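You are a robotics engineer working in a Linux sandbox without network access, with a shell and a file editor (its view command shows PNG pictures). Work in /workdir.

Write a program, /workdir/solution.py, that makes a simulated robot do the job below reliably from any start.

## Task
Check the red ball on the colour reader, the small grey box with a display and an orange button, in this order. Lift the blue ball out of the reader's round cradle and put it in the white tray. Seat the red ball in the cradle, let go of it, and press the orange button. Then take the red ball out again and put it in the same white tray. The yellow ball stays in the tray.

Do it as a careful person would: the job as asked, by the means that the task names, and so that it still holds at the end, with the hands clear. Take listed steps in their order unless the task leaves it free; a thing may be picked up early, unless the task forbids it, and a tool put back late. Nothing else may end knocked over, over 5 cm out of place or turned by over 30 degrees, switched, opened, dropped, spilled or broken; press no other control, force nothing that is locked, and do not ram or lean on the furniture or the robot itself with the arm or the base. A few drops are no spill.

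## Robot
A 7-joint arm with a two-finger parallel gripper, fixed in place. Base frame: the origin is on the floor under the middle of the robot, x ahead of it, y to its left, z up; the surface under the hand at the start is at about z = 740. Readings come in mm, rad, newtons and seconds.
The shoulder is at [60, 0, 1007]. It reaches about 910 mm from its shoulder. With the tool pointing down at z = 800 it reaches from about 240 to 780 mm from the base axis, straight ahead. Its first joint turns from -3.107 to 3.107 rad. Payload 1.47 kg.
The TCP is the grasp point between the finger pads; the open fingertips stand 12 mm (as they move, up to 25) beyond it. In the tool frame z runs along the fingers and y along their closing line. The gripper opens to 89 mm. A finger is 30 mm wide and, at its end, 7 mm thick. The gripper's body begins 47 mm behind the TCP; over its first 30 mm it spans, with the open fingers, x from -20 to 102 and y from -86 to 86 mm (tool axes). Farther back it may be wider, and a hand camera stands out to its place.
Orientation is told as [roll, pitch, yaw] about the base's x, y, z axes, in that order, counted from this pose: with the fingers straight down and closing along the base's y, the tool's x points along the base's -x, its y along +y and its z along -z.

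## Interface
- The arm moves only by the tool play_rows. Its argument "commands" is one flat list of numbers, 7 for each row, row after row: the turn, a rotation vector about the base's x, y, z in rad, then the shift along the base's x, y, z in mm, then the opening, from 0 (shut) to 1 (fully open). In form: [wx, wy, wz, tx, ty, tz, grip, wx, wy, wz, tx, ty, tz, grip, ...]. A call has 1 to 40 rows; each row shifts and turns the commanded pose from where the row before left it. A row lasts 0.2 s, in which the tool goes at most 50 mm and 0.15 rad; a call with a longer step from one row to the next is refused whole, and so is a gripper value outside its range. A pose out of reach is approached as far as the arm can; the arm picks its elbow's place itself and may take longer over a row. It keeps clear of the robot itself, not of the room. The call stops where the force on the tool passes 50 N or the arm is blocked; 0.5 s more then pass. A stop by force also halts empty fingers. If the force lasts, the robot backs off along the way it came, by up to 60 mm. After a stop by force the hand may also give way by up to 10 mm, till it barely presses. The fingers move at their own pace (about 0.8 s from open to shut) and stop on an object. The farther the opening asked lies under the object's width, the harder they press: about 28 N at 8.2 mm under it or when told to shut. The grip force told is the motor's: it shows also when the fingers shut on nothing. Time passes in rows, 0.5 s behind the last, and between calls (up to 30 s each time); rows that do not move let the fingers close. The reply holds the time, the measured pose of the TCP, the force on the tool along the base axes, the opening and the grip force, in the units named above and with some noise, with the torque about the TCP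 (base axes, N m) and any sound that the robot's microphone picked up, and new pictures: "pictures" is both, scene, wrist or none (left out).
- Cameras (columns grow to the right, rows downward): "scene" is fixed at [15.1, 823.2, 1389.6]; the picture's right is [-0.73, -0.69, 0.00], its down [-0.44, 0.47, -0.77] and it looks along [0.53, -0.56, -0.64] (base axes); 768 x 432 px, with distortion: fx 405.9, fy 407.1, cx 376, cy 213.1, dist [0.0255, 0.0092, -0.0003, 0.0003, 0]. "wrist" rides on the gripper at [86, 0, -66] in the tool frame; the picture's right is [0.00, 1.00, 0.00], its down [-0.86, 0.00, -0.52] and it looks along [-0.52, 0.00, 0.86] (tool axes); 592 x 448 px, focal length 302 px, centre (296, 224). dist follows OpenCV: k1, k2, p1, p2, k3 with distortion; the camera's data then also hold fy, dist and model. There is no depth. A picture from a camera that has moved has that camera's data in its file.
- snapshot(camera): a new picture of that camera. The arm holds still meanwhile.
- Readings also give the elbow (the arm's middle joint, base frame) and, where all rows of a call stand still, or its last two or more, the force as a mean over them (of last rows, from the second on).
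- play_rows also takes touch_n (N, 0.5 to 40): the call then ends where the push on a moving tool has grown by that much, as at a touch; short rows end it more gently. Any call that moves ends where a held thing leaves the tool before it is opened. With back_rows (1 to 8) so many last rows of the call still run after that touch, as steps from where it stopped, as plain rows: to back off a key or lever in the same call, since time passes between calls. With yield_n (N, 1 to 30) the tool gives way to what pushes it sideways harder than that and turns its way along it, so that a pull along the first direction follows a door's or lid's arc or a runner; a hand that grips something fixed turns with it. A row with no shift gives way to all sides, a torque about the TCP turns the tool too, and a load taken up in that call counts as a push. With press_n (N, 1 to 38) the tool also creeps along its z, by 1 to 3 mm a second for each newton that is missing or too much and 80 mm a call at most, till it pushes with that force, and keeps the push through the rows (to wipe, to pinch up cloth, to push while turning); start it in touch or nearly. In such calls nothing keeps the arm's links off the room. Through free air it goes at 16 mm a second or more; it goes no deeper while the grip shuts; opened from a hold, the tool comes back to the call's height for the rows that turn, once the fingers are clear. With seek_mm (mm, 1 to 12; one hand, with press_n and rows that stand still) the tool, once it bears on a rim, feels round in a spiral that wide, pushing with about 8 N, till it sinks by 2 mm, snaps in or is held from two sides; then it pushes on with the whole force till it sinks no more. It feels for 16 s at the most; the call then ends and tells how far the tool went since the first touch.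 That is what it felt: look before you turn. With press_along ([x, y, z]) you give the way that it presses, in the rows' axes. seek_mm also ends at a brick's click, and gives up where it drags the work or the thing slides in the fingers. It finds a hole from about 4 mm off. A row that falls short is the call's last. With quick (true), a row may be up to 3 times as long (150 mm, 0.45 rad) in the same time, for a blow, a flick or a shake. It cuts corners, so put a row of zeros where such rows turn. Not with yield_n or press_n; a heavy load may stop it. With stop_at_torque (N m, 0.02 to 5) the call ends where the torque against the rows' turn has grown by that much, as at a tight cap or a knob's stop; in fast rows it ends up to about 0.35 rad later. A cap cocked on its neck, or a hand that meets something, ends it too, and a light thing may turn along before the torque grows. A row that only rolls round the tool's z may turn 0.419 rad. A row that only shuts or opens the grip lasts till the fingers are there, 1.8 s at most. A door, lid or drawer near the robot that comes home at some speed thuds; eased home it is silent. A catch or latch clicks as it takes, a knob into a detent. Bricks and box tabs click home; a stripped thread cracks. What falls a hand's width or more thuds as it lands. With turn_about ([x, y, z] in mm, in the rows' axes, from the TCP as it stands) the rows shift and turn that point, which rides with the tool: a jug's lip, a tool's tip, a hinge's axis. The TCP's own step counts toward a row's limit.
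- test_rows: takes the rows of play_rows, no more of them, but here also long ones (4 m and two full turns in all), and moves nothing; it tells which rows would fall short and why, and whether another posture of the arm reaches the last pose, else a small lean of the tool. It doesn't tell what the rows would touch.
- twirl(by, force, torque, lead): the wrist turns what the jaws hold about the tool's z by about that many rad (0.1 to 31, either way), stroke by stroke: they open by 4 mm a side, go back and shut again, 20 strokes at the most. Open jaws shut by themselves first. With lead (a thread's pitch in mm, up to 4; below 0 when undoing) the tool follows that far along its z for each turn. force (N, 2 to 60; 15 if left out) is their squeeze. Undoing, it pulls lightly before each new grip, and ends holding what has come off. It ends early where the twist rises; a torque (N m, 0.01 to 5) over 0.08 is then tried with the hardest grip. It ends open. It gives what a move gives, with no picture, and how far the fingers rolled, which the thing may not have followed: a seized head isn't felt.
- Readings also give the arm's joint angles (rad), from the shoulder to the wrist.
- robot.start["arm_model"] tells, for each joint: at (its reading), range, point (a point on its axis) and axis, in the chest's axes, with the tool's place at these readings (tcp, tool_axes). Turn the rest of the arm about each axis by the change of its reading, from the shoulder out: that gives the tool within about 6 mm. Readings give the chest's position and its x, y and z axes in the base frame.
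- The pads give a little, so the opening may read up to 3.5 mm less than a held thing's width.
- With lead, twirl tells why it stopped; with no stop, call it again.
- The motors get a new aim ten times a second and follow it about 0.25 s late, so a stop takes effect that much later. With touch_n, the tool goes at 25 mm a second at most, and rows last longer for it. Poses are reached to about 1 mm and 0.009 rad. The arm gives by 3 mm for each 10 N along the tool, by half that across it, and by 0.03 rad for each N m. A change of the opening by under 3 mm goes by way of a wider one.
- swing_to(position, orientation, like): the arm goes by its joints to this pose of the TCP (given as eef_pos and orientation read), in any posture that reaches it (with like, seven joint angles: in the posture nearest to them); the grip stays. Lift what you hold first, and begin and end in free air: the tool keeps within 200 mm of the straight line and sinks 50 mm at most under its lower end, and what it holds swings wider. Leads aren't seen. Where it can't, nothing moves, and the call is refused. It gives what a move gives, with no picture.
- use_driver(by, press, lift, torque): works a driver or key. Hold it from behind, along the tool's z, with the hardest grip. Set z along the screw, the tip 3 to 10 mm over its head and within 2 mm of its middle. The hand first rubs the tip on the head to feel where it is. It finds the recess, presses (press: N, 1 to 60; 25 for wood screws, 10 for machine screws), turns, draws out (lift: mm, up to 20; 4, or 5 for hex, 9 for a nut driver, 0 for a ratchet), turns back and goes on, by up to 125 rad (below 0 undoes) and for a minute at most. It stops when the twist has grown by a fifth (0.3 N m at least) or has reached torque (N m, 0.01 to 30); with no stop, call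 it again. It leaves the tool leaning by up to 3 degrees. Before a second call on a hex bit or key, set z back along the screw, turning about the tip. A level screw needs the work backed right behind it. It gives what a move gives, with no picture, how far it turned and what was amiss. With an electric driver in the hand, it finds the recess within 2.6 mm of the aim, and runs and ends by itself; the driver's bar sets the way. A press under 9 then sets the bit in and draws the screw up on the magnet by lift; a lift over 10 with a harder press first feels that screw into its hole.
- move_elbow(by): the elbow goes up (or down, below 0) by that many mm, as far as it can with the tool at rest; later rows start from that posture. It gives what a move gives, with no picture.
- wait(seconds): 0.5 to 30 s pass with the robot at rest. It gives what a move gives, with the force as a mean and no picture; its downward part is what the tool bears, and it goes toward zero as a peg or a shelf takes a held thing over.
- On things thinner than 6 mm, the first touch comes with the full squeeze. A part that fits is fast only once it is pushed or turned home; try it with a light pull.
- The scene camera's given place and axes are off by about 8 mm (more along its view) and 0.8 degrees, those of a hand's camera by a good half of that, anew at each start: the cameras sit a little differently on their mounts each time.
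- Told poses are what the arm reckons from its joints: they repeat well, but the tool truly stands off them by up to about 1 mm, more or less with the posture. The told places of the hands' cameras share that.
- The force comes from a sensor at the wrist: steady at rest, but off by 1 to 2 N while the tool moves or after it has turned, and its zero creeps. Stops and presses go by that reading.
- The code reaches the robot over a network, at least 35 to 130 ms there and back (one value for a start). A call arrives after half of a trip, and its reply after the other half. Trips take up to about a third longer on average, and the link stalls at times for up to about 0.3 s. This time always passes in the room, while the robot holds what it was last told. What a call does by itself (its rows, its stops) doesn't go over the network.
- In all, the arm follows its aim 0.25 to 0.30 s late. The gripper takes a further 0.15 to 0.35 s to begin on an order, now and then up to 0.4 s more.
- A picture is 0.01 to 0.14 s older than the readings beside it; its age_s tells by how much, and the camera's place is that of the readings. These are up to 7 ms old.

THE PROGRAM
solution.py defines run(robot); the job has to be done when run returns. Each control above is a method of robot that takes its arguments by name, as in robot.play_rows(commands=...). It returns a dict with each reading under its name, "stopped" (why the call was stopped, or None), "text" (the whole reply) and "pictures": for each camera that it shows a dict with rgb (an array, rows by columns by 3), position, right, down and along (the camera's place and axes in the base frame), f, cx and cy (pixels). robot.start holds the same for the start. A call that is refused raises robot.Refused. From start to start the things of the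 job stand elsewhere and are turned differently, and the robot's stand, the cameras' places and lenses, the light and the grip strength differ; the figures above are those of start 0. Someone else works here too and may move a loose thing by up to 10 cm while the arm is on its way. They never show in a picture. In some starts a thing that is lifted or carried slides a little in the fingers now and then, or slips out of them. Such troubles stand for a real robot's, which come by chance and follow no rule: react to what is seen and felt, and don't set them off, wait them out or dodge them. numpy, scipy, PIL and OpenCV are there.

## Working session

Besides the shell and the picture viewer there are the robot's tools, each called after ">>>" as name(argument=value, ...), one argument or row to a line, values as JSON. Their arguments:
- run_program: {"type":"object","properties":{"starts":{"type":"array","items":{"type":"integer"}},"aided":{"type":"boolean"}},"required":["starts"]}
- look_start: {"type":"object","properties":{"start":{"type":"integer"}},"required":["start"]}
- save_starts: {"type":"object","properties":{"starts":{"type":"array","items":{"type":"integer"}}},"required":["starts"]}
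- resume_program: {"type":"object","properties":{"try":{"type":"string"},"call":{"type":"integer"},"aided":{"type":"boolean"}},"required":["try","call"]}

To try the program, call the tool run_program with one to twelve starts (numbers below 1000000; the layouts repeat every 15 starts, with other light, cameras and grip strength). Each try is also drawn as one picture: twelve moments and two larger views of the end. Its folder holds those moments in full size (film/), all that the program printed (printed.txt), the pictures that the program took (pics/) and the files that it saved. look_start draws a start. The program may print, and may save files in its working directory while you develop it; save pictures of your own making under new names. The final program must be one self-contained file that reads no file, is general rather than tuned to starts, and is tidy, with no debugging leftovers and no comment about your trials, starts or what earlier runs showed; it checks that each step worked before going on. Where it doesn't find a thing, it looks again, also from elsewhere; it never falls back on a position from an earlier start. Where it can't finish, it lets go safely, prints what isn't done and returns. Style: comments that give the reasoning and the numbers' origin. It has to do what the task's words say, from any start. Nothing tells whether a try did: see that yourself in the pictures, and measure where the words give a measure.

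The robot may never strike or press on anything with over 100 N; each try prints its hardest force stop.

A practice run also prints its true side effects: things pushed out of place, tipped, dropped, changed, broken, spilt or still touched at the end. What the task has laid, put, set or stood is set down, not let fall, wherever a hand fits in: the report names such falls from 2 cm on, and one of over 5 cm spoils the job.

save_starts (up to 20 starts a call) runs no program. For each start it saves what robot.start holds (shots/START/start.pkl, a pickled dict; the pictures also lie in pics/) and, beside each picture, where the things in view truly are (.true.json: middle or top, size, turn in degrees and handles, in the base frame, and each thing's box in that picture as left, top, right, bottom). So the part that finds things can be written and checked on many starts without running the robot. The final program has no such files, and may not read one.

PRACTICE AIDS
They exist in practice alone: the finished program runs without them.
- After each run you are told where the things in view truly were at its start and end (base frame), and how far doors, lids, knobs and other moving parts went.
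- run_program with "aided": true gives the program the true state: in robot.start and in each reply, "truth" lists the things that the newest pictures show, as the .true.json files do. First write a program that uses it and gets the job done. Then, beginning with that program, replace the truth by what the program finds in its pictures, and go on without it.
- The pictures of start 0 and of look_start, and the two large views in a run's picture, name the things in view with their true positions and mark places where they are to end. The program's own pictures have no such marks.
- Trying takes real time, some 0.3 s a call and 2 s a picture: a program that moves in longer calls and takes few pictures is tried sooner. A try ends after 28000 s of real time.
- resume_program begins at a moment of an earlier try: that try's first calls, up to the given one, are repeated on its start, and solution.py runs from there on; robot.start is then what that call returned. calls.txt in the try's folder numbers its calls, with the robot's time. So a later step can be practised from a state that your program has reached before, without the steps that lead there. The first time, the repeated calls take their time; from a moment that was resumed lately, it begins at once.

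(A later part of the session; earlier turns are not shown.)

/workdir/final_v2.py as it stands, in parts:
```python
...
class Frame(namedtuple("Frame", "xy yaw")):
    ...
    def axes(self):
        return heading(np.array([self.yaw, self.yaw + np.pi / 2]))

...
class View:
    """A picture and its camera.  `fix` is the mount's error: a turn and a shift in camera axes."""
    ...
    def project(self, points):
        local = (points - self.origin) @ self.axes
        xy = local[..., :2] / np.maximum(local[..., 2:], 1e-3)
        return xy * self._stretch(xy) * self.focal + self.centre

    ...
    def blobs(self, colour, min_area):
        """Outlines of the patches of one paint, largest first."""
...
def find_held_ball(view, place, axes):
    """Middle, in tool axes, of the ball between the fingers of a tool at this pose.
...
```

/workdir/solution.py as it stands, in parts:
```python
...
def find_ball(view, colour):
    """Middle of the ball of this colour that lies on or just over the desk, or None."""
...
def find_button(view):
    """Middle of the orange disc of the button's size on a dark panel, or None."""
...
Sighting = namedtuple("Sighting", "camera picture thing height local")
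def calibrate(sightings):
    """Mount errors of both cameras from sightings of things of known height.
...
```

>>> run_program(
  starts=[30008,45009,60010,75011,123457,234568,345679,456791,567892,678903,789014,987653],
)

```text
start 30008: the program ran to its end; ended at 113 s after 63 calls; force stops 0; side effects: none; picture: runs/021_start30008/film.png
truly, at the start (base frame, mm): blue ball middle [481.0, 297.0, 788.0], turned -45.0 degrees; balls tray top [238.0, 482.0, 743.0], turned 61.0 degrees; red ball middle [628.0, 178.0, 766.0], turned -45.0 degrees; colour reader cradle top [481.0, 297.0, 762.0], turned -45.0 degrees; read button middle [457.0, 228.0, 764.0], slid to -0.0 (shut 0.0, open 2.0); balls tray middle [238.0, 482.0, 757.0], turned 61.0 degrees; yellow ball middle [255.0, 548.0, 770.0], turned 61.0 degrees; colour reader middle [472.0, 288.0, 777.0], turned -45.0 degrees
truly, at the end (base frame, mm): blue ball middle [209.0, 430.0, 770.0], turned -40.0 degrees; balls tray top [238.0, 482.0, 743.0], turned 61.0 degrees; red ball middle [241.0, 486.0, 770.0], turned 13.0 degrees; colour reader cradle top [481.0, 298.0, 762.0], turned -45.0 degrees; read button middle [457.0, 228.0, 764.0], slid to -0.0 (shut 0.0, open 2.0); balls tray middle [238.0, 482.0, 757.0], turned 61.0 degrees; yellow ball middle [255.0, 548.0, 770.0], turned 61.0 degrees; colour reader middle [472.0, 289.0, 777.0], turned -45.0 degrees; link lead second plug middle [209.0, 795.0, 744.0], turned -152.0 degrees
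truly, parts that move: read button slides from 0 (shut) to 2 (open) mm: -0 at the start, -0 to 1.5 on the way, -0 at the end; spare mouse second button slides from 0 (shut) to 1 (open) mm: -0 at the start, -0 to -0 on the way, -0 at the end; main keyboard escape key slides from 0 (shut) to 4 (open) mm: -0 at the start, -0 to -0 on the way, -0 at the end; spare mouse wheel turns from 0 (shut) to 360 (open) degrees: -0 at the start, -0 to -0 on the way, -0 at the end; spare mouse main button slides from 0 (shut) to 1 (open) mm: -0 at the start, -0 to -0 on the way, -0 at the end; spare monitor volume knob turns from 0 (shut) to 240 (open) degrees: 0 at the start, 0 to 0 on the way, 0 at the end; main keyboard function one key slides from 0 (shut) to 4 (open) mm: -0 at the start, -0 to -0 on the way, -0 at the end; spare monitor power button slides from 0 (shut) to 1 (open) mm: -0 at the start, -0 to -0 on the way, -0 at the end
The reader shows RED.
Done: the red ball was checked and lies in the tray with the blue and the yellow one.

start 45009: the program ran to its end; ended at 108 s after 63 calls; force stops 0; side effects: none; picture: runs/021_start45009/film.png
truly, at the start (base frame, mm): blue ball middle [551.0, 368.0, 788.0], turned -45.0 degrees; balls tray top [335.0, 481.0, 743.0], turned 117.0 degrees; red ball middle [699.0, 249.0, 766.0], turned -45.0 degrees; colour reader cradle top [551.0, 368.0, 762.0], turned -45.0 degrees; read button middle [527.0, 299.0, 764.0], slid to -0.0 (shut 0.0, open 2.0); yellow ball middle [289.0, 532.0, 770.0], turned 117.0 degrees; balls tray middle [335.0, 481.0, 757.0], turned 117.0 degrees; colour reader middle [543.0, 359.0, 777.0], turned -45.0 degrees
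truly, at the end (base frame, mm): blue ball middle [340.0, 491.0, 770.0], turned -93.0 degrees; balls tray top [335.0, 481.0, 743.0], turned 117.0 degrees; red ball middle [363.0, 429.0, 770.0], turned 77.0 degrees; colour reader cradle top [552.0, 368.0, 762.0], turned -45.0 degrees; read button middle [528.0, 299.0, 764.0], slid to -0.0 (shut 0.0, open 2.0); yellow ball middle [289.0, 532.0, 770.0], turned 117.0 degrees; balls tray middle [335.0, 481.0, 757.0], turned 117.0 degrees; colour reader middle [543.0, 359.0, 777.0], turned -45.0 degrees
truly, parts that move: read button slides from 0 (shut) to 2 (open) mm: -0 at the start, -0 to 1.5 on the way, -0 at the end; spare mouse second button slides from 0 (shut) to 1 (open) mm: -0 at the start, -0 to -0 on the way, -0 at the end; spare mouse wheel turns from 0 (shut) to 360 (open) degrees: -0 at the start, -0 to -0 on the way, -0 at the end; main keyboard escape key slides from 0 (shut) to 4 (open) mm: -0 at the start, -0 to -0 on the way, -0 at the end; main keyboard grave key slides from 0 (shut) to 4 (open) mm: -0 at the start, -0 to -0 on the way, -0 at the end; spare mouse main button slides from 0 (shut) to 1 (open) mm: -0 at the start, -0 to -0 on the way, -0 at the end; main keyboard tab key slides from 0 (shut) to 4 (open) mm: -0 at the start, -0 to -0 on the way, -0 at the end; spare monitor screen turns from 0 (shut) to 14 (open) degrees: -0 at the start, -0 to -0 on the way, -0 at the end
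The reader shows RED.
Done: the red ball was checked and lies in the tray with the blue and the yellow one.

start 60010: the program ran to its end; ended at 111 s after 63 calls; force stops 0; side effects: none; picture: runs/021_start60010/film.png
truly, at the start (base frame, mm): blue ball middle [551.0, 297.0, 788.0], turned -45.0 degrees; balls tray top [320.0, 429.0, 743.0], turned 132.0 degrees; red ball middle [699.0, 178.0, 766.0], turned -45.0 degrees; colour reader cradle top [551.0, 297.0, 762.0], turned -45.0 degrees; read button middle [527.0, 228.0, 764.0], slid to -0.0 (shut 0.0, open 2.0); yellow ball middle [263.0, 467.0, 770.0], turned 132.0 degrees; balls tray middle [320.0, 429.0, 757.0], turned 132.0 degrees; colour reader middle [543.0, 288.0, 777.0], turned -45.0 degrees
truly, at the end (base frame, mm): blue ball middle [321.0, 436.0, 770.0], turned -86.0 degrees; balls tray top [320.0, 429.0, 743.0], turned 132.0 degrees; red ball middle [361.0, 384.0, 770.0], turned 78.0 degrees; colour reader cradle top [552.0, 297.0, 762.0], turned -45.0 degrees; read button middle [528.0, 228.0, 764.0], slid to -0.0 (shut 0.0, open 2.0); yellow ball middle [263.0, 467.0, 770.0], turned 132.0 degrees; balls tray middle [320.0, 429.0, 757.0], turned 132.0 degrees; colour reader middle [543.0, 288.0, 777.0], turned -45.0 degrees; link lead second plug middle [280.0, 795.0, 744.0], turned -152.0 degrees
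truly, parts that move: read button slides from 0 (shut) to 2 (open) mm: -0 at the start, -0 to 1.5 on the way, -0 at the end; spare mouse second button slides from 0 (shut) to 1 (open) mm: -0 at the start, -0 to -0 on the way, -0 at the end; spare mouse wheel turns from 0 (shut) to 360 (open) degrees: -0 at the start, -0 to -0 on the way, -0 at the end; main keyboard escape key slides from 0 (shut) to 4 (open) mm: -0 at the start, -0 to -0 on the way, -0 at the end; spare mouse main button slides from 0 (shut) to 1 (open) mm: -0 at the start, -0 to -0 on the way, -0 at the end; main keyboard grave key slides from 0 (shut) to 4 (open) mm: -0 at the start, -0 to -0 on the way, -0 at the end; main keyboard tab key slides from 0 (shut) to 4 (open) mm: -0 at the start, -0 to -0 on the way, -0 at the end; main keyboard digit one key slides from 0 (shut) to 4 (open) mm: -0 at the start, -0 to -0 on the way, -0 at the end
The reader shows RED.
Done: the red ball was checked and lies in the tray with the blue and the yellow one.

start 75011: the program ran to its end; ended at 108 s after 63 calls; force stops 0; side effects: none; picture: runs/021_start75011/film.png
truly, at the start (base frame, mm): blue ball middle [622.0, 297.0, 788.0], turned -45.0 degrees; balls tray top [511.0, 533.0, 743.0], turned -46.0 degrees; red ball middle [769.0, 178.0, 766.0], turned -45.0 degrees; colour reader cradle top [622.0, 297.0, 762.0], turned -45.0 degrees; read button middle [598.0, 228.0, 764.0], slid to -0.0 (shut 0.0, open 2.0); main keyboard first control key middle [747.0, 13.0, 757.0], slid to -0.0 (shut 0.0, open 4.0); colour reader middle [613.0, 288.0, 777.0], turned -45.0 degrees; main keyboard first shift key middle [764.0, 25.0, 757.0], slid to -0.0 (shut 0.0, open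 4.0); main keyboard first system key middle [768.0, 1.0, 757.0], slid to -0.0 (shut 0.0, open 4.0); main keyboard caps lock key middle [769.0, 44.0, 757.0], slid to -0.0 (shut 0.0, open 4.0); main keyboard tab key middle [777.0, 61.0, 757.0], slid to -0.0 (shut 0.0, open 4.0); main keyboard grave key middle [782.0, 80.0, 757.0], slid to -0.0 (shut 0.0, open 4.0); main keyboard first alt key middle [788.0, -10.0, 757.0], slid to -0.0 (shut 0.0, open 4.0); main keyboard letter z key middle [791.0, 10.0, 757.0], slid to -0.0 (shut 0.0, open 4.0); main keyboard letter a key middle [792.0, 31.0, 757.0], slid to -0.0 (shut 0.0, open 4.0); main keyboard letter q key middle [797.0, 50.0, 757.0], slid to -0.0 (shut 0.0, open 4.0)
truly, at the end (base frame, mm): blue ball middle [503.0, 519.0, 770.0], turned -69.0 degrees; balls tray top [511.0, 533.0, 743.0], turned -46.0 degrees; red ball middle [469.0, 575.0, 770.0], turned -67.0 degrees; colour reader cradle top [623.0, 297.0, 762.0], turned -45.0 degrees; read button middle [599.0, 228.0, 764.0], slid to -0.0 (shut 0.0, open 2.0); yellow ball middle [570.0, 498.0, 770.0], turned -46.0 degrees; balls tray middle [511.0, 533.0, 757.0], turned -46.0 degrees; colour reader middle [614.0, 289.0, 777.0], turned -45.0 degrees; link lead second plug middle [350.0, 795.0, 744.0], turned -152.0 degrees; spare monitor screen middle [856.0, 550.0, 1083.0], turned to -0.0 degrees (shut 0.0, open 14.0)
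truly, parts that move: read button slides from 0 (shut) to 2 (open) mm: -0 at the start, -0 to 1.5 on the way, -0 at the end; main keyboard first control key slides from 0 (shut) to 4 (open) mm: -0 at the start, -0 to -0 on the way, -0 at the end; main keyboard first shift key slides from 0 (shut) to 4 (open) mm: -0 at the start, -0 to -0 on the way, -0 at the end; main keyboard first system key slides from 0 (shut) to 4 (open) mm: -0 at the start, -0 to -0 on the way, -0 at the end; main keyboard caps lock key slides from 0 (shut) to 4 (open) mm: -0 at the start, -0 to -0 on the way, -0 at the end; main keyboard tab key slides from 0 (shut) to 4 (open) mm: -0 at the start, -0 to -0 on the way, -0 at the end; main keyboard grave key slides from 0 (shut) to 4 (open) mm: -0 at the start, -0 to -0 on the way, -0 at the end; main keyboard first alt key slides from 0 (shut) to 4 (open) mm: -0 at the start, -0 to -0 on the way, -0 at the end
The reader shows RED.
Done: the red ball was checked and lies in the tray with the blue and the yellow one.

start 123457: the program ran to its end; ended at 107 s after 59 calls; force stops 0; side effects: none; picture: runs/021_start123457/film.png
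truly, at the start (base frame, mm): blue ball middle [551.0, 297.0, 788.0], turned -45.0 degrees; balls tray top [314.0, 521.0, 743.0], turned 168.0 degrees; red ball middle [699.0, 178.0, 766.0], turned -45.0 degrees; colour reader cradle top [551.0, 297.0, 762.0], turned -45.0 degrees; read button middle [527.0, 228.0, 764.0], slid to -0.0 (shut 0.0, open 2.0); colour reader middle [543.0, 288.0, 777.0], turned -45.0 degrees; main keyboard grave key middle [711.0, 80.0, 757.0], slid to -0.0 (shut 0.0, open 4.0); main keyboard tab key middle [706.0, 61.0, 757.0], slid to -0.0 (shut 0.0, open 4.0); main keyboard escape key middle [724.0, 104.0, 757.0], slid to -0.0 (shut 0.0, open 4.0); main keyboard first control key middle [676.0, 13.0, 757.0], slid to -0.0 (shut 0.0, open 4.0); main keyboard caps lock key middle [699.0, 44.0, 757.0], slid to -0.0 (shut 0.0, open 4.0); main keyboard first shift key middle [694.0, 25.0, 757.0], slid to -0.0 (shut 0.0, open 4.0); main keyboard digit one key middle [727.0, 71.0, 757.0], slid to -0.0 (shut 0.0, open 4.0); main keyboard letter q key middle [727.0, 50.0, 757.0], slid to -0.0 (shut 0.0, open 4.0); main keyboard first system key middle [697.0, 1.0, 757.0], slid to -0.0 (shut 0.0, open 4.0)
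truly, at the end (base frame, mm): blue ball middle [309.0, 530.0, 770.0], turned -47.0 degrees; balls tray top [314.0, 521.0, 743.0], turned 168.0 degrees; red ball middle [371.0, 509.0, 770.0], turned -39.0 degrees; colour reader cradle top [552.0, 297.0, 762.0], turned -45.0 degrees; read button middle [528.0, 228.0, 764.0], slid to -0.0 (shut 0.0, open 2.0); yellow ball middle [245.0, 516.0, 770.0], turned 168.0 degrees; balls tray middle [314.0, 521.0, 757.0], turned 168.0 degrees; link lead second plug middle [280.0, 795.0, 744.0], turned -152.0 degrees; colour reader middle [543.0, 289.0, 777.0], turned -45.0 degrees
truly, parts that move: read button slides from 0 (shut) to 2 (open) mm: -0 at the start, -0 to 1.5 on the way, -0 at the end; main keyboard grave key slides from 0 (shut) to 4 (open) mm: -0 at the start, -0 to -0 on the way, -0 at the end; main keyboard tab key slides from 0 (shut) to 4 (open) mm: -0 at the start, -0 to -0 on the way, -0 at the end; main keyboard escape key slides from 0 (shut) to 4 (open) mm: -0 at the start, -0 to -0 on the way, -0 at the end; main keyboard first control key slides from 0 (shut) to 4 (open) mm: -0 at the start, -0 to -0 on the way, -0 at the end; main keyboard caps lock key slides from 0 (shut) to 4 (open) mm: -0 at the start, -0 to -0 on the way, -0 at the end; main keyboard first shift key slides from 0 (shut) to 4 (open) mm: -0 at the start, -0 to -0 on the way, -0 at the end; main keyboard digit one key slides from 0 (shut) to 4 (open) mm: -0 at the start, -0 to -0 on the way, -0 at the end
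The reader shows RED.
Done: the red ball was checked and lies in the tray with the blue and the yellow one.

start 234568: the program ran to its end; ended at 106 s after 59 calls; force stops 0; side effects: none; picture: runs/021_start234568/film.png
truly, at the start (base frame, mm): blue ball middle [516.0, 262.0, 788.0], turned -45.0 degrees; balls tray top [369.0, 464.0, 743.0], turned -124.0 degrees; red ball middle [663.0, 142.0, 766.0], turned -45.0 degrees; colour reader cradle top [516.0, 262.0, 762.0], turned -45.0 degrees; read button middle [492.0, 192.0, 764.0], slid to -0.0 (shut 0.0, open 2.0); yellow ball middle [347.0, 399.0, 770.0], turned -124.0 degrees; balls tray middle [369.0, 464.0, 757.0], turned -124.0 degrees; colour reader middle [507.0, 253.0, 777.0], turned -45.0 degrees; spare monitor screen middle [750.0, 514.0, 1083.0], turned to -0.0 degrees (shut 0.0, open 14.0); spare mouse second button middle [711.0, 414.0, 764.0], slid to -0.0 (shut 0.0, open 1.0); spare mouse middle [699.0, 442.0, 758.0], turned -129.0 degrees
truly, at the end (base frame, mm): blue ball middle [362.0, 462.0, 770.0], turned 15.0 degrees; balls tray top [369.0, 464.0, 743.0], turned -124.0 degrees; red ball middle [401.0, 513.0, 770.0], turned -69.0 degrees; colour reader cradle top [516.0, 262.0, 762.0], turned -45.0 degrees; read button middle [492.0, 192.0, 764.0], slid to -0.0 (shut 0.0, open 2.0); yellow ball middle [347.0, 399.0, 770.0], turned -124.0 degrees; balls tray middle [369.0, 464.0, 757.0], turned -124.0 degrees; colour reader middle [507.0, 253.0, 777.0], turned -45.0 degrees; spare mouse middle [699.0, 442.0, 758.0], turned -129.0 degrees; spare keyboard letter e key middle [687.0, 639.0, 847.0], slid to -0.0 (shut 0.0, open 4.0); spare keyboard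 digit three key middle [686.0, 650.0, 865.0], slid to -0.0 (shut 0.0, open 4.0); spare keyboard letter f key middle [696.0, 616.0, 829.0], slid to -0.0 (shut 0.0, open 4.0); spare keyboard letter r key middle [698.0, 624.0, 847.0], slid to -0.0 (shut 0.0, open 4.0); spare keyboard digit four key middle [698.0, 635.0, 865.0], slid to -0.0 (shut 0.0, open 4.0); spare keyboard letter v key middle [697.0, 604.0, 811.0], slid to -0.0 (shut 0.0, open 4.0); spare keyboard function two key middle [694.0, 656.0, 890.0], slid to -0.0 (shut 0.0, open 4.0)
truly, parts that move: read button slides from 0 (shut) to 2 (open) mm: -0 at the start, -0 to 1.5 on the way, -0 at the end; spare monitor screen turns from 0 (shut) to 14 (open) degrees: -0 at the start, -0 to -0 on the way, -0 at the end; spare mouse second button slides from 0 (shut) to 1 (open) mm: -0 at the start, -0 to -0 on the way, -0 at the end; main keyboard escape key slides from 0 (shut) to 4 (open) mm: -0 at the start, -0 to -0 on the way, -0 at the end; spare mouse wheel turns from 0 (shut) to 360 (open) degrees: -0 at the start, -0 to -0 on the way, -0 at the end; main keyboard grave key slides from 0 (shut) to 4 (open) mm: -0 at the start, -0 to -0 on the way, -0 at the end; spare mouse main button slides from 0 (shut) to 1 (open) mm: -0 at the start, -0 to -0 on the way, -0 at the end; main keyboard tab key slides from 0 (shut) to 4 (open) mm: -0 at the start, -0 to -0 on the way, -0 at the end
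The reader shows RED.
Done: the red ball was checked and lies in the tray with the blue and the yellow one.

start 345679: the program ran to its end; ended at 102 s after 59 calls; force stops 0; side effects: none; picture: runs/021_start345679/film.png
truly, at the start (base frame, mm): blue ball middle [516.0, 262.0, 788.0], turned -45.0 degrees; balls tray top [437.0, 480.0, 743.0], turned -61.0 degrees; red ball middle [663.0, 143.0, 766.0], turned -45.0 degrees; colour reader cradle top [516.0, 262.0, 762.0], turned -45.0 degrees; read button middle [492.0, 193.0, 764.0], slid to -0.0 (shut 0.0, open 2.0); main keyboard first control key middle [641.0, -23.0, 757.0], slid to -0.0 (shut 0.0, open 4.0); main keyboard first shift key middle [658.0, -11.0, 757.0], slid to -0.0 (shut 0.0, open 4.0); main keyboard caps lock key middle [663.0, 8.0, 757.0], slid to -0.0 (shut 0.0, open 4.0); main keyboard first system key middle [662.0, -34.0, 757.0], slid to -0.0 (shut 0.0, open 4.0); main keyboard tab key middle [670.0, 26.0, 757.0], slid to -0.0 (shut 0.0, open 4.0); main keyboard grave key middle [676.0, 45.0, 757.0], slid to -0.0 (shut 0.0, open 4.0); main keyboard first alt key middle [682.0, -46.0, 757.0], slid to -0.0 (shut 0.0, open 4.0); main keyboard letter a key middle [686.0, -4.0, 757.0], slid to -0.0 (shut 0.0, open 4.0); main keyboard letter z key middle [685.0, -26.0, 757.0], slid to -0.0 (shut 0.0, open 4.0); main keyboard letter q key middle [691.0, 15.0, 757.0], slid to -0.0 (shut 0.0, open 4.0); main keyboard digit one key middle [692.0, 36.0, 757.0], slid to -0.0 (shut 0.0, open 4.0)
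truly, at the end (base frame, mm): blue ball middle [422.0, 465.0, 770.0], turned -76.0 degrees; balls tray top [437.0, 480.0, 743.0], turned -61.0 degrees; red ball middle [410.0, 528.0, 770.0], turned 63.0 degrees; colour reader cradle top [516.0, 262.0, 762.0], turned -45.0 degrees; read button middle [492.0, 193.0, 764.0], slid to -0.0 (shut 0.0, open 2.0); yellow ball middle [484.0, 431.0, 770.0], turned -61.0 degrees; balls tray middle [437.0, 480.0, 757.0], turned -61.0 degrees; colour reader middle [507.0, 253.0, 777.0], turned -45.0 degrees; spare keyboard letter s key middle [673.0, 646.0, 829.0], slid to -0.0 (shut 0.0, open 4.0); spare keyboard letter e key middle [687.0, 639.0, 847.0], slid to -0.0 (shut 0.0, open 4.0); spare keyboard letter a key middle [661.0, 662.0, 829.0], slid to -0.0 (shut 0.0, open 4.0); spare keyboard letter d key middle [684.0, 631.0, 829.0], slid to -0.0 (shut 0.0, open 4.0); spare keyboard letter z key middle [662.0, 650.0, 811.0], slid to -0.0 (shut 0.0, open 4.0); spare keyboard letter x key middle [673.0, 635.0, 811.0], slid to -0.0 (shut 0.0, open 4.0); spare keyboard letter r key middle [698.0, 624.0, 847.0], slid to -0.0 (shut 0.0, open 4.0); spare keyboard letter f key middle [696.0, 616.0, 829.0], slid to -0.0 (shut 0.0, open 4.0)
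truly, parts that move: read button slides from 0 (shut) to 2 (open) mm: -0 at the start, -0 to 1.6 on the way, -0 at the end; main keyboard first control key slides from 0 (shut) to 4 (open) mm: -0 at the start, -0 to -0 on the way, -0 at the end; main keyboard first shift key slides from 0 (shut) to 4 (open) mm: -0 at the start, -0 to -0 on the way, -0 at the end; main keyboard caps lock key slides from 0 (shut) to 4 (open) mm: -0 at the start, -0 to -0 on the way, -0 at the end; main keyboard first system key slides from 0 (shut) to 4 (open) mm: -0 at the start, -0 to -0 on the way, -0 at the end; main keyboard tab key slides from 0 (shut) to 4 (open) mm: -0 at the start, -0 to -0 on the way, -0 at the end; main keyboard grave key slides from 0 (shut) to 4 (open) mm: -0 at the start, -0 to -0 on the way, -0 at the end; main keyboard first alt key slides from 0 (shut) to 4 (open) mm: -0 at the start, -0 to -0 on the way, -0 at the end
The reader shows RED.
Done: the red ball was checked and lies in the tray with the blue and the yellow one.

start 456791: the program ran to its end; ended at 116 s after 63 calls; force stops 0; side effects: none; picture: runs/021_start456791/film.png
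truly, at the start (base frame, mm): blue ball middle [622.0, 297.0, 788.0], turned -45.0 degrees; balls tray top [511.0, 533.0, 743.0], turned -46.0 degrees; red ball middle [769.0, 178.0, 766.0], turned -45.0 degrees; colour reader cradle top [622.0, 297.0, 762.0], turned -45.0 degrees; read button middle [598.0, 228.0, 764.0], slid to -0.0 (shut 0.0, open 2.0); colour reader middle [613.0, 288.0, 777.0], turned -45.0 degrees
truly, at the end (base frame, mm): blue ball middle [500.0, 515.0, 770.0], turned -60.0 degrees; balls tray top [511.0, 533.0, 743.0], turned -46.0 degrees; red ball middle [467.0, 576.0, 770.0], turned -64.0 degrees; colour reader cradle top [623.0, 297.0, 762.0], turned -45.0 degrees; read button middle [599.0, 228.0, 764.0], slid to -0.0 (shut 0.0, open 2.0); yellow ball middle [570.0, 498.0, 770.0], turned -46.0 degrees; balls tray middle [511.0, 533.0, 757.0], turned -46.0 degrees; colour reader middle [614.0, 289.0, 777.0], turned -45.0 degrees; spare keyboard caps lock key middle [752.0, 718.0, 829.0], slid to -0.0 (shut 0.0, open 4.0); spare keyboard tab key middle [755.0, 724.0, 847.0], slid to -0.0 (shut 0.0, open 4.0); spare keyboard letter q key middle [770.0, 705.0, 847.0], slid to -0.0 (shut 0.0, open 4.0); spare keyboard letter a key middle [767.0, 697.0, 829.0], slid to -0.0 (shut 0.0, open 4.0); spare keyboard first shift key middle [749.0, 710.0, 811.0], slid to -0.0 (shut 0.0, open 4.0); spare keyboard digit one key middle [769.0, 716.0, 865.0], slid to -0.0 (shut 0.0, open 4.0); spare keyboard grave key middle [758.0, 731.0, 865.0], slid to -0.0 (shut 0.0, open 4.0); spare keyboard letter w key middle [781.0, 690.0, 847.0], slid to -0.0 (shut 0.0, open 4.0)
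truly, parts that move: read button slides from 0 (shut) to 2 (open) mm: -0 at the start, -0 to 1.5 on the way, -0 at the end; spare mouse second button slides from 0 (shut) to 1 (open) mm: -0 at the start, -0 to -0 on the way, -0 at the end; spare mouse wheel turns from 0 (shut) to 360 (open) degrees: -0 at the start, -0 to -0 on the way, -0 at the end; spare mouse main button slides from 0 (shut) to 1 (open) mm: -0 at the start, -0 to -0 on the way, -0 at the end; main keyboard escape key slides from 0 (shut) to 4 (open) mm: -0 at the start, -0 to -0 on the way, -0 at the end; main keyboard grave key slides from 0 (shut) to 4 (open) mm: -0 at the start, -0 to -0 on the way, -0 at the end; spare monitor screen turns from 0 (shut) to 14 (open) degrees: -0 at the start, -0 to -0 on the way, -0 at the end; main keyboard tab key slides from 0 (shut) to 4 (open) mm: -0 at the start, -0 to -0 on the way, -0 at the end
The reader shows RED.
Done: the red ball was checked and lies in the tray with the blue and the yellow one.

start 567892: the program ran to its end; ended at 108 s after 59 calls; force stops 0; side effects: none; picture: runs/021_start567892/film.png
truly, at the start (base frame, mm): blue ball middle [551.0, 297.0, 788.0], turned -45.0 degrees; balls tray top [314.0, 521.0, 743.0], turned 168.0 degrees; red ball middle [699.0, 178.0, 766.0], turned -45.0 degrees; colour reader cradle top [551.0, 297.0, 762.0], turned -45.0 degrees; read button middle [527.0, 228.0, 764.0], slid to -0.0 (shut 0.0, open 2.0); colour reader middle [543.0, 288.0, 777.0], turned -45.0 degrees
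truly, at the end (base frame, mm): blue ball middle [310.0, 527.0, 770.0], turned -55.0 degrees; balls tray top [314.0, 521.0, 743.0], turned 168.0 degrees; red ball middle [373.0, 509.0, 770.0], turned -33.0 degrees; colour reader cradle top [552.0, 297.0, 762.0], turned -45.0 degrees; read button middle [528.0, 228.0, 764.0], slid to -0.0 (shut 0.0, open 2.0); yellow ball middle [245.0, 516.0, 770.0], turned 168.0 degrees; balls tray middle [314.0, 521.0, 757.0], turned 168.0 degrees; link lead second plug middle [280.0, 795.0, 744.0], turned -152.0 degrees; colour reader middle [543.0, 289.0, 777.0], turned -45.0 degrees
truly, parts that move: read button slides from 0 (shut) to 2 (open) mm: -0 at the start, -0 to 1.5 on the way, -0 at the end; spare mouse second button slides from 0 (shut) to 1 (open) mm: -0 at the start, -0 to -0 on the way, -0 at the end; spare mouse wheel turns from 0 (shut) to 360 (open) degrees: -0 at the start, -0 to -0 on the way, -0 at the end; main keyboard escape key slides from 0 (shut) to 4 (open) mm: -0 at the start, -0 to -0 on the way, -0 at the end; spare mouse main button slides from 0 (shut) to 1 (open) mm: -0 at the start, -0 to -0 on the way, -0 at the end; main keyboard grave key slides from 0 (shut) to 4 (open) mm: -0 at the start, -0 to -0 on the way, -0 at the end; main keyboard tab key slides from 0 (shut) to 4 (open) mm: -0 at the start, -0 to -0 on the way, -0 at the end; main keyboard digit one key slides from 0 (shut) to 4 (open) mm: -0 at the start, -0 to -0 on the way, -0 at the end
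The reader shows RED.
Done: the red ball was checked and lies in the tray with the blue and the yellow one.

start 678903: the program ran to its end; ended at 94 s after 60 calls; force stops 0; side effects: none; picture: runs/021_start678903/film.png
truly, at the start (base frame, mm): blue ball middle [516.0, 333.0, 788.0], turned -45.0 degrees; balls tray top [463.0, 511.0, 743.0], turned -117.0 degrees; red ball middle [663.0, 213.0, 766.0], turned -45.0 degrees; colour reader cradle top [516.0, 333.0, 762.0], turned -45.0 degrees; read button middle [492.0, 263.0, 764.0], slid to -0.0 (shut 0.0, open 2.0); yellow ball middle [449.0, 444.0, 770.0], turned -117.0 degrees; colour reader middle [507.0, 324.0, 777.0], turned -45.0 degrees; balls tray middle [463.0, 511.0, 757.0], turned -117.0 degrees
truly, at the end (base frame, mm): blue ball middle [454.0, 506.0, 770.0], turned 19.0 degrees; balls tray top [463.0, 512.0, 743.0], turned -117.0 degrees; red ball middle [486.0, 560.0, 770.0], turned -59.0 degrees; colour reader cradle top [516.0, 333.0, 762.0], turned -45.0 degrees; read button middle [492.0, 264.0, 764.0], slid to -0.0 (shut 0.0, open 2.0); yellow ball middle [449.0, 445.0, 770.0], turned -117.0 degrees; balls tray middle [463.0, 512.0, 757.0], turned -117.0 degrees; colour reader middle [508.0, 324.0, 777.0], turned -45.0 degrees; spare mouse middle [699.0, 513.0, 758.0], turned -129.0 degrees; spare mouse second button middle [711.0, 485.0, 764.0], slid to -0.0 (shut 0.0, open 1.0); spare mouse wheel middle [721.0, 496.0, 764.0], turned to -0.0 degrees (shut 0.0, open 360.0); spare monitor screen middle [750.0, 585.0, 1083.0], turned to -0.0 degrees (shut 0.0, open 14.0); spare keyboard letter f key middle [696.0, 687.0, 829.0], slid to -0.0 (shut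 0.0, open 4.0); spare keyboard letter g key middle [707.0, 672.0, 829.0], slid to -0.0 (shut 0.0, open 4.0); spare keyboard letter d key middle [684.0, 702.0, 829.0], slid to -0.0 (shut 0.0, open 4.0); spare mouse main button middle [729.0, 508.0, 764.0], slid to -0.0 (shut 0.0, open 1.0)
truly, parts that move: read button slides from 0 (shut) to 2 (open) mm: -0 at the start, -0 to 1.5 on the way, -0 at the end; spare mouse second button slides from 0 (shut) to 1 (open) mm: -0 at the start, -0 to -0 on the way, -0 at the end; spare mouse wheel turns from 0 (shut) to 360 (open) degrees: -0 at the start, -0 to -0 on the way, -0 at the end; main keyboard escape key slides from 0 (shut) to 4 (open) mm: -0 at the start, -0 to -0 on the way, -0 at the end; spare mouse main button slides from 0 (shut) to 1 (open) mm: -0 at the start, -0 to -0 on the way, -0 at the end; main keyboard grave key slides from 0 (shut) to 4 (open) mm: -0 at the start, -0 to -0 on the way, -0 at the end; spare monitor screen turns from 0 (shut) to 14 (open) degrees: -0 at the start, -0 to -0 on the way, -0 at the end; main keyboard tab key slides from 0 (shut) to 4 (open) mm: -0 at the start, -0 to -0 on the way, -0 at the end
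The reader shows RED.
Done: the red ball was checked and lies in the tray with the blue and the yellow one.

start 789014: the program ran to its end; ended at 108 s after 59 calls; force stops 0; side effects: none; picture: runs/021_start789014/film.png
truly, at the start (base frame, mm): blue ball middle [622.0, 297.0, 788.0], turned -45.0 degrees; balls tray top [384.0, 490.0, 743.0], turned -139.0 degrees; red ball middle [769.0, 178.0, 766.0], turned -45.0 degrees; colour reader cradle top [622.0, 297.0, 762.0], turned -45.0 degrees; read button middle [598.0, 228.0, 764.0], slid to -0.0 (shut 0.0, open 2.0)
truly, at the end (base frame, mm): blue ball middle [376.0, 490.0, 770.0], turned -2.0 degrees; balls tray top [384.0, 490.0, 743.0], turned -139.0 degrees; red ball middle [428.0, 528.0, 770.0], turned -73.0 degrees; yellow ball middle [346.0, 433.0, 770.0], turned -139.0 degrees; balls tray middle [384.0, 490.0, 757.0], turned -139.0 degrees; colour reader middle [614.0, 289.0, 777.0], turned -45.0 degrees
truly, parts that move: read button slides from 0 (shut) to 2 (open) mm: -0 at the start, -0 to 1.5 on the way, -0 at the end; spare mouse second button slides from 0 (shut) to 1 (open) mm: -0 at the start, -0 to -0 on the way, -0 at the end; spare mouse main button slides from 0 (shut) to 1 (open) mm: -0 at the start, -0 to -0 on the way, -0 at the end; main keyboard escape key slides from 0 (shut) to 4 (open) mm: -0 at the start, -0 to -0 on the way, -0 at the end; main keyboard grave key slides from 0 (shut) to 4 (open) mm: -0 at the start, -0 to -0 on the way, -0 at the end; spare monitor screen turns from 0 (shut) to 14 (open) degrees: -0 at the start, -0 to -0 on the way, -0 at the end; main keyboard tab key slides from 0 (shut) to 4 (open) mm: -0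 at the start, -0 to -0 on the way, -0 at the end; main keyboard digit one key slides from 0 (shut) to 4 (open) mm: -0 at the start, -0 to -0 on the way, -0 at the end
The reader shows RED.
Done: the red ball was checked and lies in the tray with the blue and the yellow one.

start 987653: the program ran to its end; ended at 116 s after 63 calls; force stops 0; side effects: none; picture: runs/021_start987653/film.png
truly, at the start (base frame, mm): blue ball middle [481.0, 297.0, 788.0], turned -45.0 degrees; balls tray top [238.0, 482.0, 743.0], turned 61.0 degrees; red ball middle [628.0, 178.0, 766.0], turned -45.0 degrees; colour reader cradle top [481.0, 297.0, 762.0], turned -45.0 degrees; read button middle [457.0, 228.0, 764.0], slid to -0.0 (shut 0.0, open 2.0); main keyboard first control key middle [605.0, 13.0, 757.0], slid to -0.0 (shut 0.0, open 4.0); main keyboard first shift key middle [623.0, 25.0, 757.0], slid to -0.0 (shut 0.0, open 4.0); main keyboard first system key middle [626.0, 1.0, 757.0], slid to -0.0 (shut 0.0, open 4.0); main keyboard caps lock key middle [628.0, 44.0, 757.0], slid to -0.0 (shut 0.0, open 4.0); main keyboard tab key middle [635.0, 61.0, 757.0], slid to -0.0 (shut 0.0, open 4.0); main keyboard grave key middle [640.0, 80.0, 757.0], slid to -0.0 (shut 0.0, open 4.0); main keyboard first alt key middle [647.0, -10.0, 757.0], slid to -0.0 (shut 0.0, open 4.0); main keyboard letter z key middle [650.0, 10.0, 757.0], slid to -0.0 (shut 0.0, open 4.0); main keyboard letter a key middle [651.0, 31.0, 757.0], slid to -0.0 (shut 0.0, open 4.0); main keyboard letter q key middle [656.0, 50.0, 757.0], slid to -0.0 (shut 0.0, open 4.0); main keyboard digit one key middle [657.0, 71.0, 757.0], slid to -0.0 (shut 0.0, open 4.0)
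truly, at the end (base frame, mm): blue ball middle [246.0, 485.0, 770.0], turned 20.0 degrees; balls tray top [238.0, 482.0, 743.0], turned 61.0 degrees; red ball middle [208.0, 430.0, 770.0], turned -162.0 degrees; colour reader cradle top [481.0, 297.0, 762.0], turned -45.0 degrees; read button middle [457.0, 228.0, 764.0], slid to -0.0 (shut 0.0, open 2.0); balls tray middle [238.0, 482.0, 757.0], turned 61.0 degrees; yellow ball middle [255.0, 548.0, 770.0], turned 61.0 degrees; colour reader middle [472.0, 289.0, 777.0], turned -45.0 degrees; link lead second plug middle [209.0, 795.0, 744.0], turned -152.0 degrees
truly, parts that move: read button slides from 0 (shut) to 2 (open) mm: -0 at the start, -0 to 1.4 on the way, -0 at the end; main keyboard first control key slides from 0 (shut) to 4 (open) mm: -0 at the start, -0 to -0 on the way, -0 at the end; main keyboard first shift key slides from 0 (shut) to 4 (open) mm: -0 at the start, -0 to -0 on the way, -0 at the end; main keyboard first system key slides from 0 (shut) to 4 (open) mm: -0 at the start, -0 to -0 on the way, -0 at the end; main keyboard caps lock key slides from 0 (shut) to 4 (open) mm: -0 at the start, -0 to -0 on the way, -0 at the end; main keyboard tab key slides from 0 (shut) to 4 (open) mm: -0 at the start, -0 to -0 on the way, -0 at the end; main keyboard grave key slides from 0 (shut) to 4 (open) mm: -0 at the start, -0 to -0 on the way, -0 at the end; main keyboard first alt key slides from 0 (shut) to 4 (open) mm: -0 at the start, -0 to -0 on the way, -0 at the end
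The reader shows RED.
Done: the red ball was checked and lies in the tray with the blue and the yellow one.
```

```bash
cd /workdir && python3 - <<'E'
import glob, os, re
from PIL import Image, ImageDraw
runs=sorted(glob.glob('runs/020_*')+glob.glob('runs/021_*'))
ends=Image.new('RGB',(6*250,4*190)); disp=Image.new('RGB',(6*250,4*190))
for i,r in enumerate(runs):
    pics=sorted(glob.glob(r+'/pics/*.png'))[2:]
    calls=[l.split()[-1] for l in open(r+'/calls.txt')]
    k=calls[:len(calls)-calls[::-1].index('wait')].count('snapshot')
    for sheet,p in ((ends,[p for p in pics if 'wrist' in p][-1]),(disp,pics[k])):
        im=Image.open(p).convert('RGB').resize((250,190)); ImageDraw.Draw(im).text((3,3),r.split('start')[1],fill=(0,255,0))
        sheet.paste(im,(250*(i%6),190*(i//6)))
ends.save('/tmp/ends.png'); disp.save('/tmp/disp.png')
print(sorted({int(r.split('start')[1])%15 for r in runs}))
E
cmp solution.py final_v2.py && cmp solution.py runs/021_start987653/solution.py && echo "same file"; grep -nE "open\(|pickle|truth|DEV|import " solution.py
```

```text
[0, 1, 2, 3, 4, 5, 6, 7, 8, 9, 10, 11, 12, 13, 14]
same file
13:from collections import namedtuple
14:from functools import cached_property
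16:import cv2
17:import numpy as np
18:from scipy import ndimage, optimize
19:from scipy.spatial.transform import Rotation
```

View /tmp/ends.png

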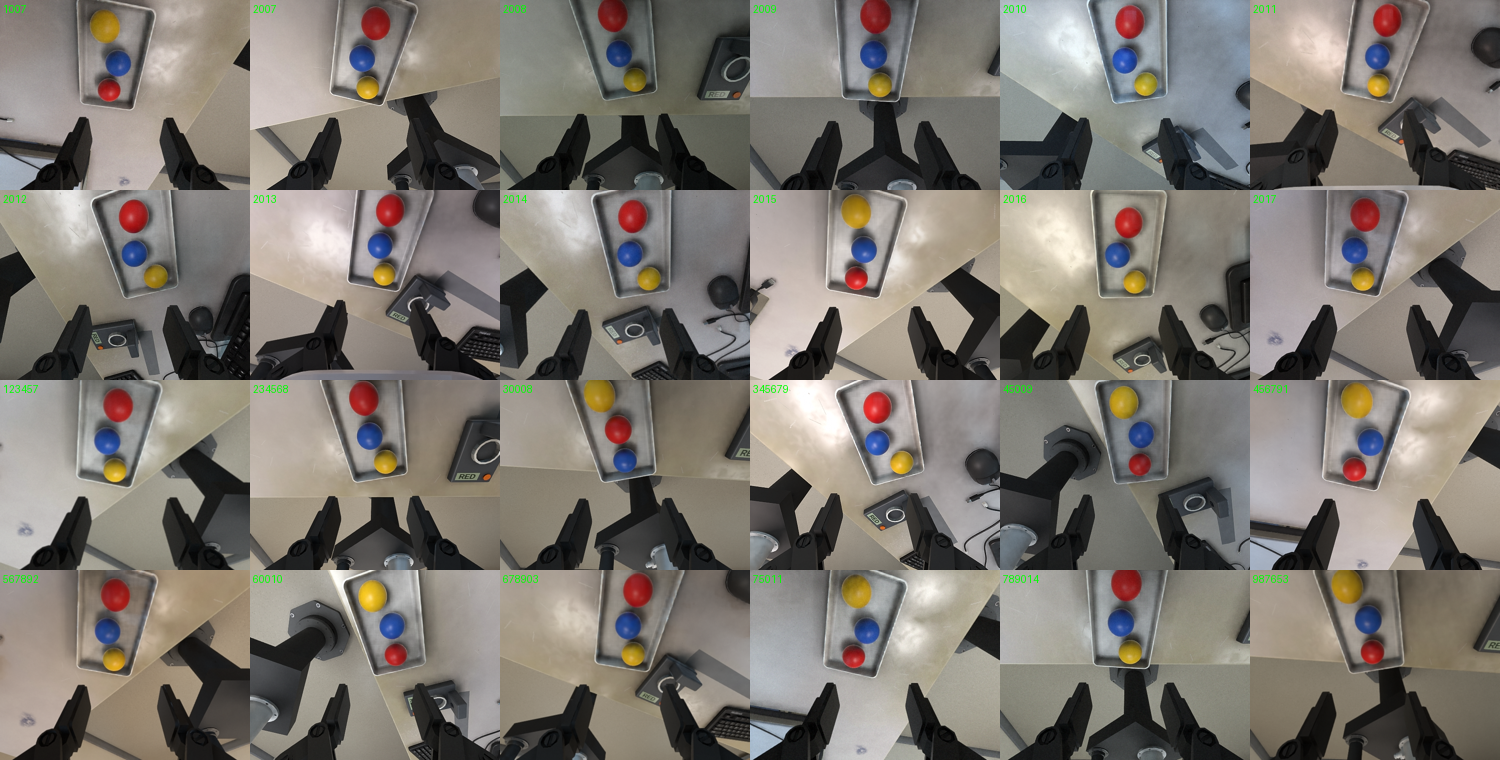

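View /tmp/disp.png

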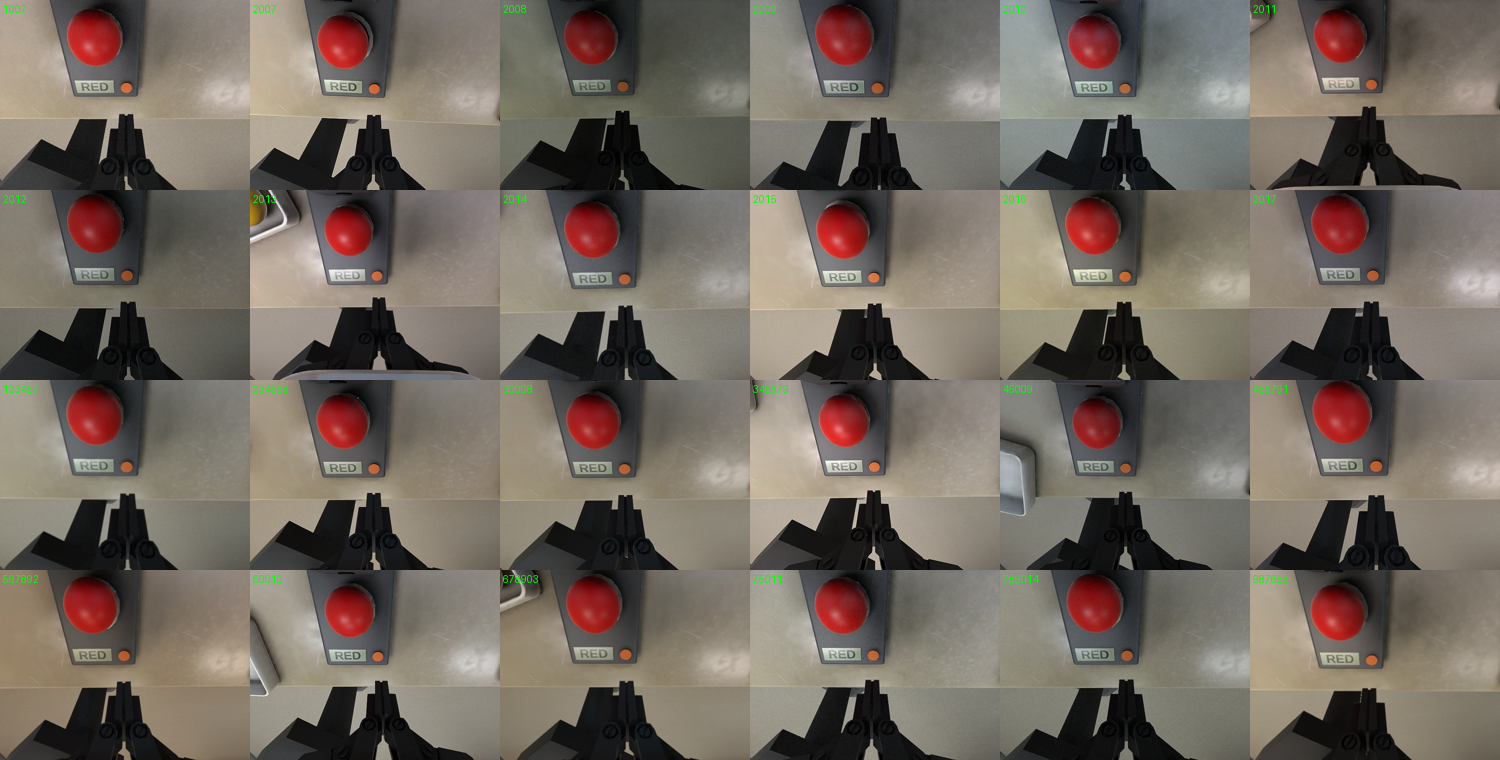

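View /workdir/runs/021_start456791/film.png

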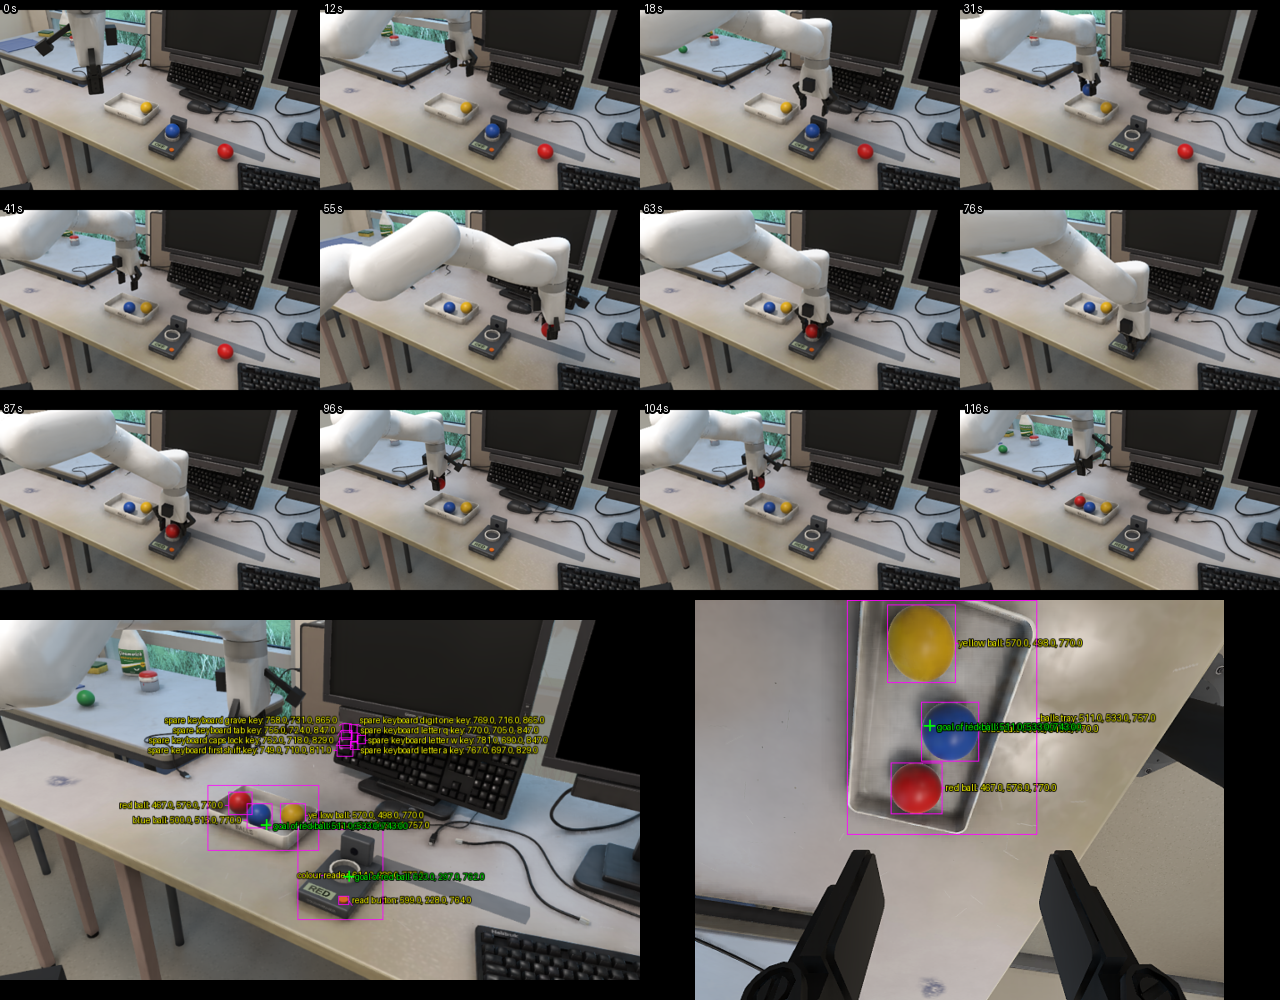

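```bash
cd /workdir && cat > /tmp/sl.py <<'E'
import json, glob, numpy as np, sys
sys.path.insert(0,'/workdir')
import final_v2 as S
from PIL import Image
C=np.array([[0,1,0],[-0.856,0,-0.517],[-0.517,0,0.856]]).T
n=0
for r in sorted(glob.glob('runs/020_*')+glob.glob('runs/021_*')):
    zs=[]
    for f in sorted(glob.glob(r+'/pics/*_wrist.json')):
        p=json.load(open(f)); p['rgb']=np.array(Image.open(f[:-4]+'png').convert('RGB'))
        v=S.View(p,np.zeros(6)); axes=v.axes@C.T; place=v.origin-axes@np.array([86,0,-66.])
        if place[2]<860: continue
        u=v.project(place+8*axes[:,2]).astype(int)
        held=any(S.cv2.pointPolygonTest(o,(int(u[0]),int(u[1])-25),False)>0 and S.cv2.contourArea(o)>5000 for c in('red','blue') for o in v.blobs(c,2000))
        if held: zs.append(S.find_held_ball(v,place,axes))
    zs=np.array(zs); d=np.linalg.norm(zs[:,None]-zs,axis=2).max(); n+=d>=4
    print(r[9:],zs[:,2],round(d,1),'*' if d>=4 else '')
print(n)
E
python3 /tmp/sl.py
```

```text
start1007 [5. 8. 8. 8.] 3.6 
start2007 [14.  5. 11.] 9.5 *
start2008 [10. 13.  4.] 9.0 *
start2009 [ 3. -3. -3.] 10.8 *
start2010 [12. 12. 12.] 1.0 
start2011 [ 8.  9. -6.] 15.5 *
start2012 [ 5.  1. -2.] 7.6 *
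start2013 [ 7.  8. 11.] 12.4 *
start2014 [5. 7. 6.] 4.1 *
start2015 [11. 10.  5.  5.] 6.3 *
start2016 [9. 9. 9.] 1.0 
start2017 [9. 8. 6.] 4.5 *
start123457 [5. 3. 5.] 2.8 
start234568 [12. 12. 12.] 1.0 
start30008 [ 8. 10.  8.  8.] 2.2 
start345679 [19. 18. 17.] 3.6 
start45009 [19. 18. 19. 19.] 1.4 
start456791 [ 0.  0. -4. -7.] 7.0 *
start567892 [12. 12. 12.] 1.0 
start60010 [ -9.  -8. -12.   8.] 21.9 *
start678903 [ 8. 10. 11.] 3.6 
start75011 [11. 14. 13. 14.] 3.6 
start789014 [6. 1. 8.] 7.0 *
start987653 [-2. -1. -3. -6.] 7.3 *
13
```

```bash
cd /workdir && cat > /tmp/sl.py <<'E'
import json, glob, numpy as np, sys
sys.path.insert(0,'/workdir')
import final_v2 as S
from PIL import Image
C=np.array([[0,1,0],[-0.856,0,-0.517],[-0.517,0,0.856]]).T
def load(f):
    p=json.load(open(f)); p['rgb']=np.array(Image.open(f[:-4]+'png').convert('RGB')); return p
n=0
for r in sorted(glob.glob('runs/020_*')+glob.glob('runs/021_*')):
    W=[load(f) for f in sorted(glob.glob(r+'/pics/*_wrist.json'))]
    sg=[]
    for cam,p in [('scene',load(r+'/pics/000_scene.json'))]+[('wrist',p) for p in W[:4]]:
        v=S.View(p,np.zeros(6))
        for t,z in (("blue", S.IN_CRADLE), ("red", S.ON_DESK), ("yellow", S.IN_TRAY), ("button", S.BUTTON_Z - 1)):
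            m=S.find_button(v) if t=='button' else S.find_ball(v,t)
            if m is not None: sg.append(S.Sighting(cam,p,t,z,(m-v.origin)@v.axes))
    fix=S.calibrate(sg)['wrist']
    zs=[]
    for p in W[4:]:
        v=S.View(p,np.zeros(6)); axes=v.axes@C.T; place=v.origin-axes@np.array([86,0,-66.])
        v=S.View(p,fix)
        if place[2]<860: continue
        u=v.project(place+8*axes[:,2]).astype(int)
        held=any(S.cv2.pointPolygonTest(o,(int(u[0]),int(u[1])-25),False)>0 and S.cv2.contourArea(o)>5000 for c in('red','blue') for o in v.blobs(c,2000))
        if held: zs.append(S.find_held_ball(v,place,axes))
    zs=np.array(zs); d=np.linalg.norm(zs-[0,0,11],axis=1).max(); n+=d>=4
    print(r[9:],zs[:,2],round(d,1),'*' if d>=4 else '')
print(n)
E
python3 /tmp/sl.py; cmp solution.py final_v2.py && echo same
```

```text
start1007 [ 9. 12. 12. 12.] 2.8 
start2007 [10.  5. 10.] 6.1 *
start2008 [12. 11.  4.] 7.0 *
start2009 [ 7.  7. 11.] 4.5 *
start2010 [12. 11. 11.] 1.4 
start2011 [13. 10. 12.] 2.0 
start2012 [12.  7.  5.] 6.0 *
start2013 [13. 10. 11.] 2.0 
start2014 [ 9. 11. 11.] 2.2 
start2015 [11.  9.  4.  4.] 7.1 *
start2016 [11. 10. 11.] 1.4 
start2017 [10. 10.  6.] 5.1 *
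start123457 [12. 11. 11.] 1.4 
start234568 [11. 10. 10.] 1.4 
start30008 [10. 11. 10. 10.] 1.4 
start345679 [13. 11. 12.] 2.2 
start45009 [12. 10. 12. 12.] 1.4 
start456791 [10. 10.  6.  3.] 8.2 *
start567892 [12. 13. 12.] 2.2 
start60010 [11. 10. 10.  9.] 2.2 
start678903 [ 9.  9. 11.] 3.6 
start75011 [10. 12. 11. 11.] 1.0 
start789014 [ 9.  3. 10.] 8.1 *
start987653 [12. 13. 11. 11.] 2.8 
8
same
```

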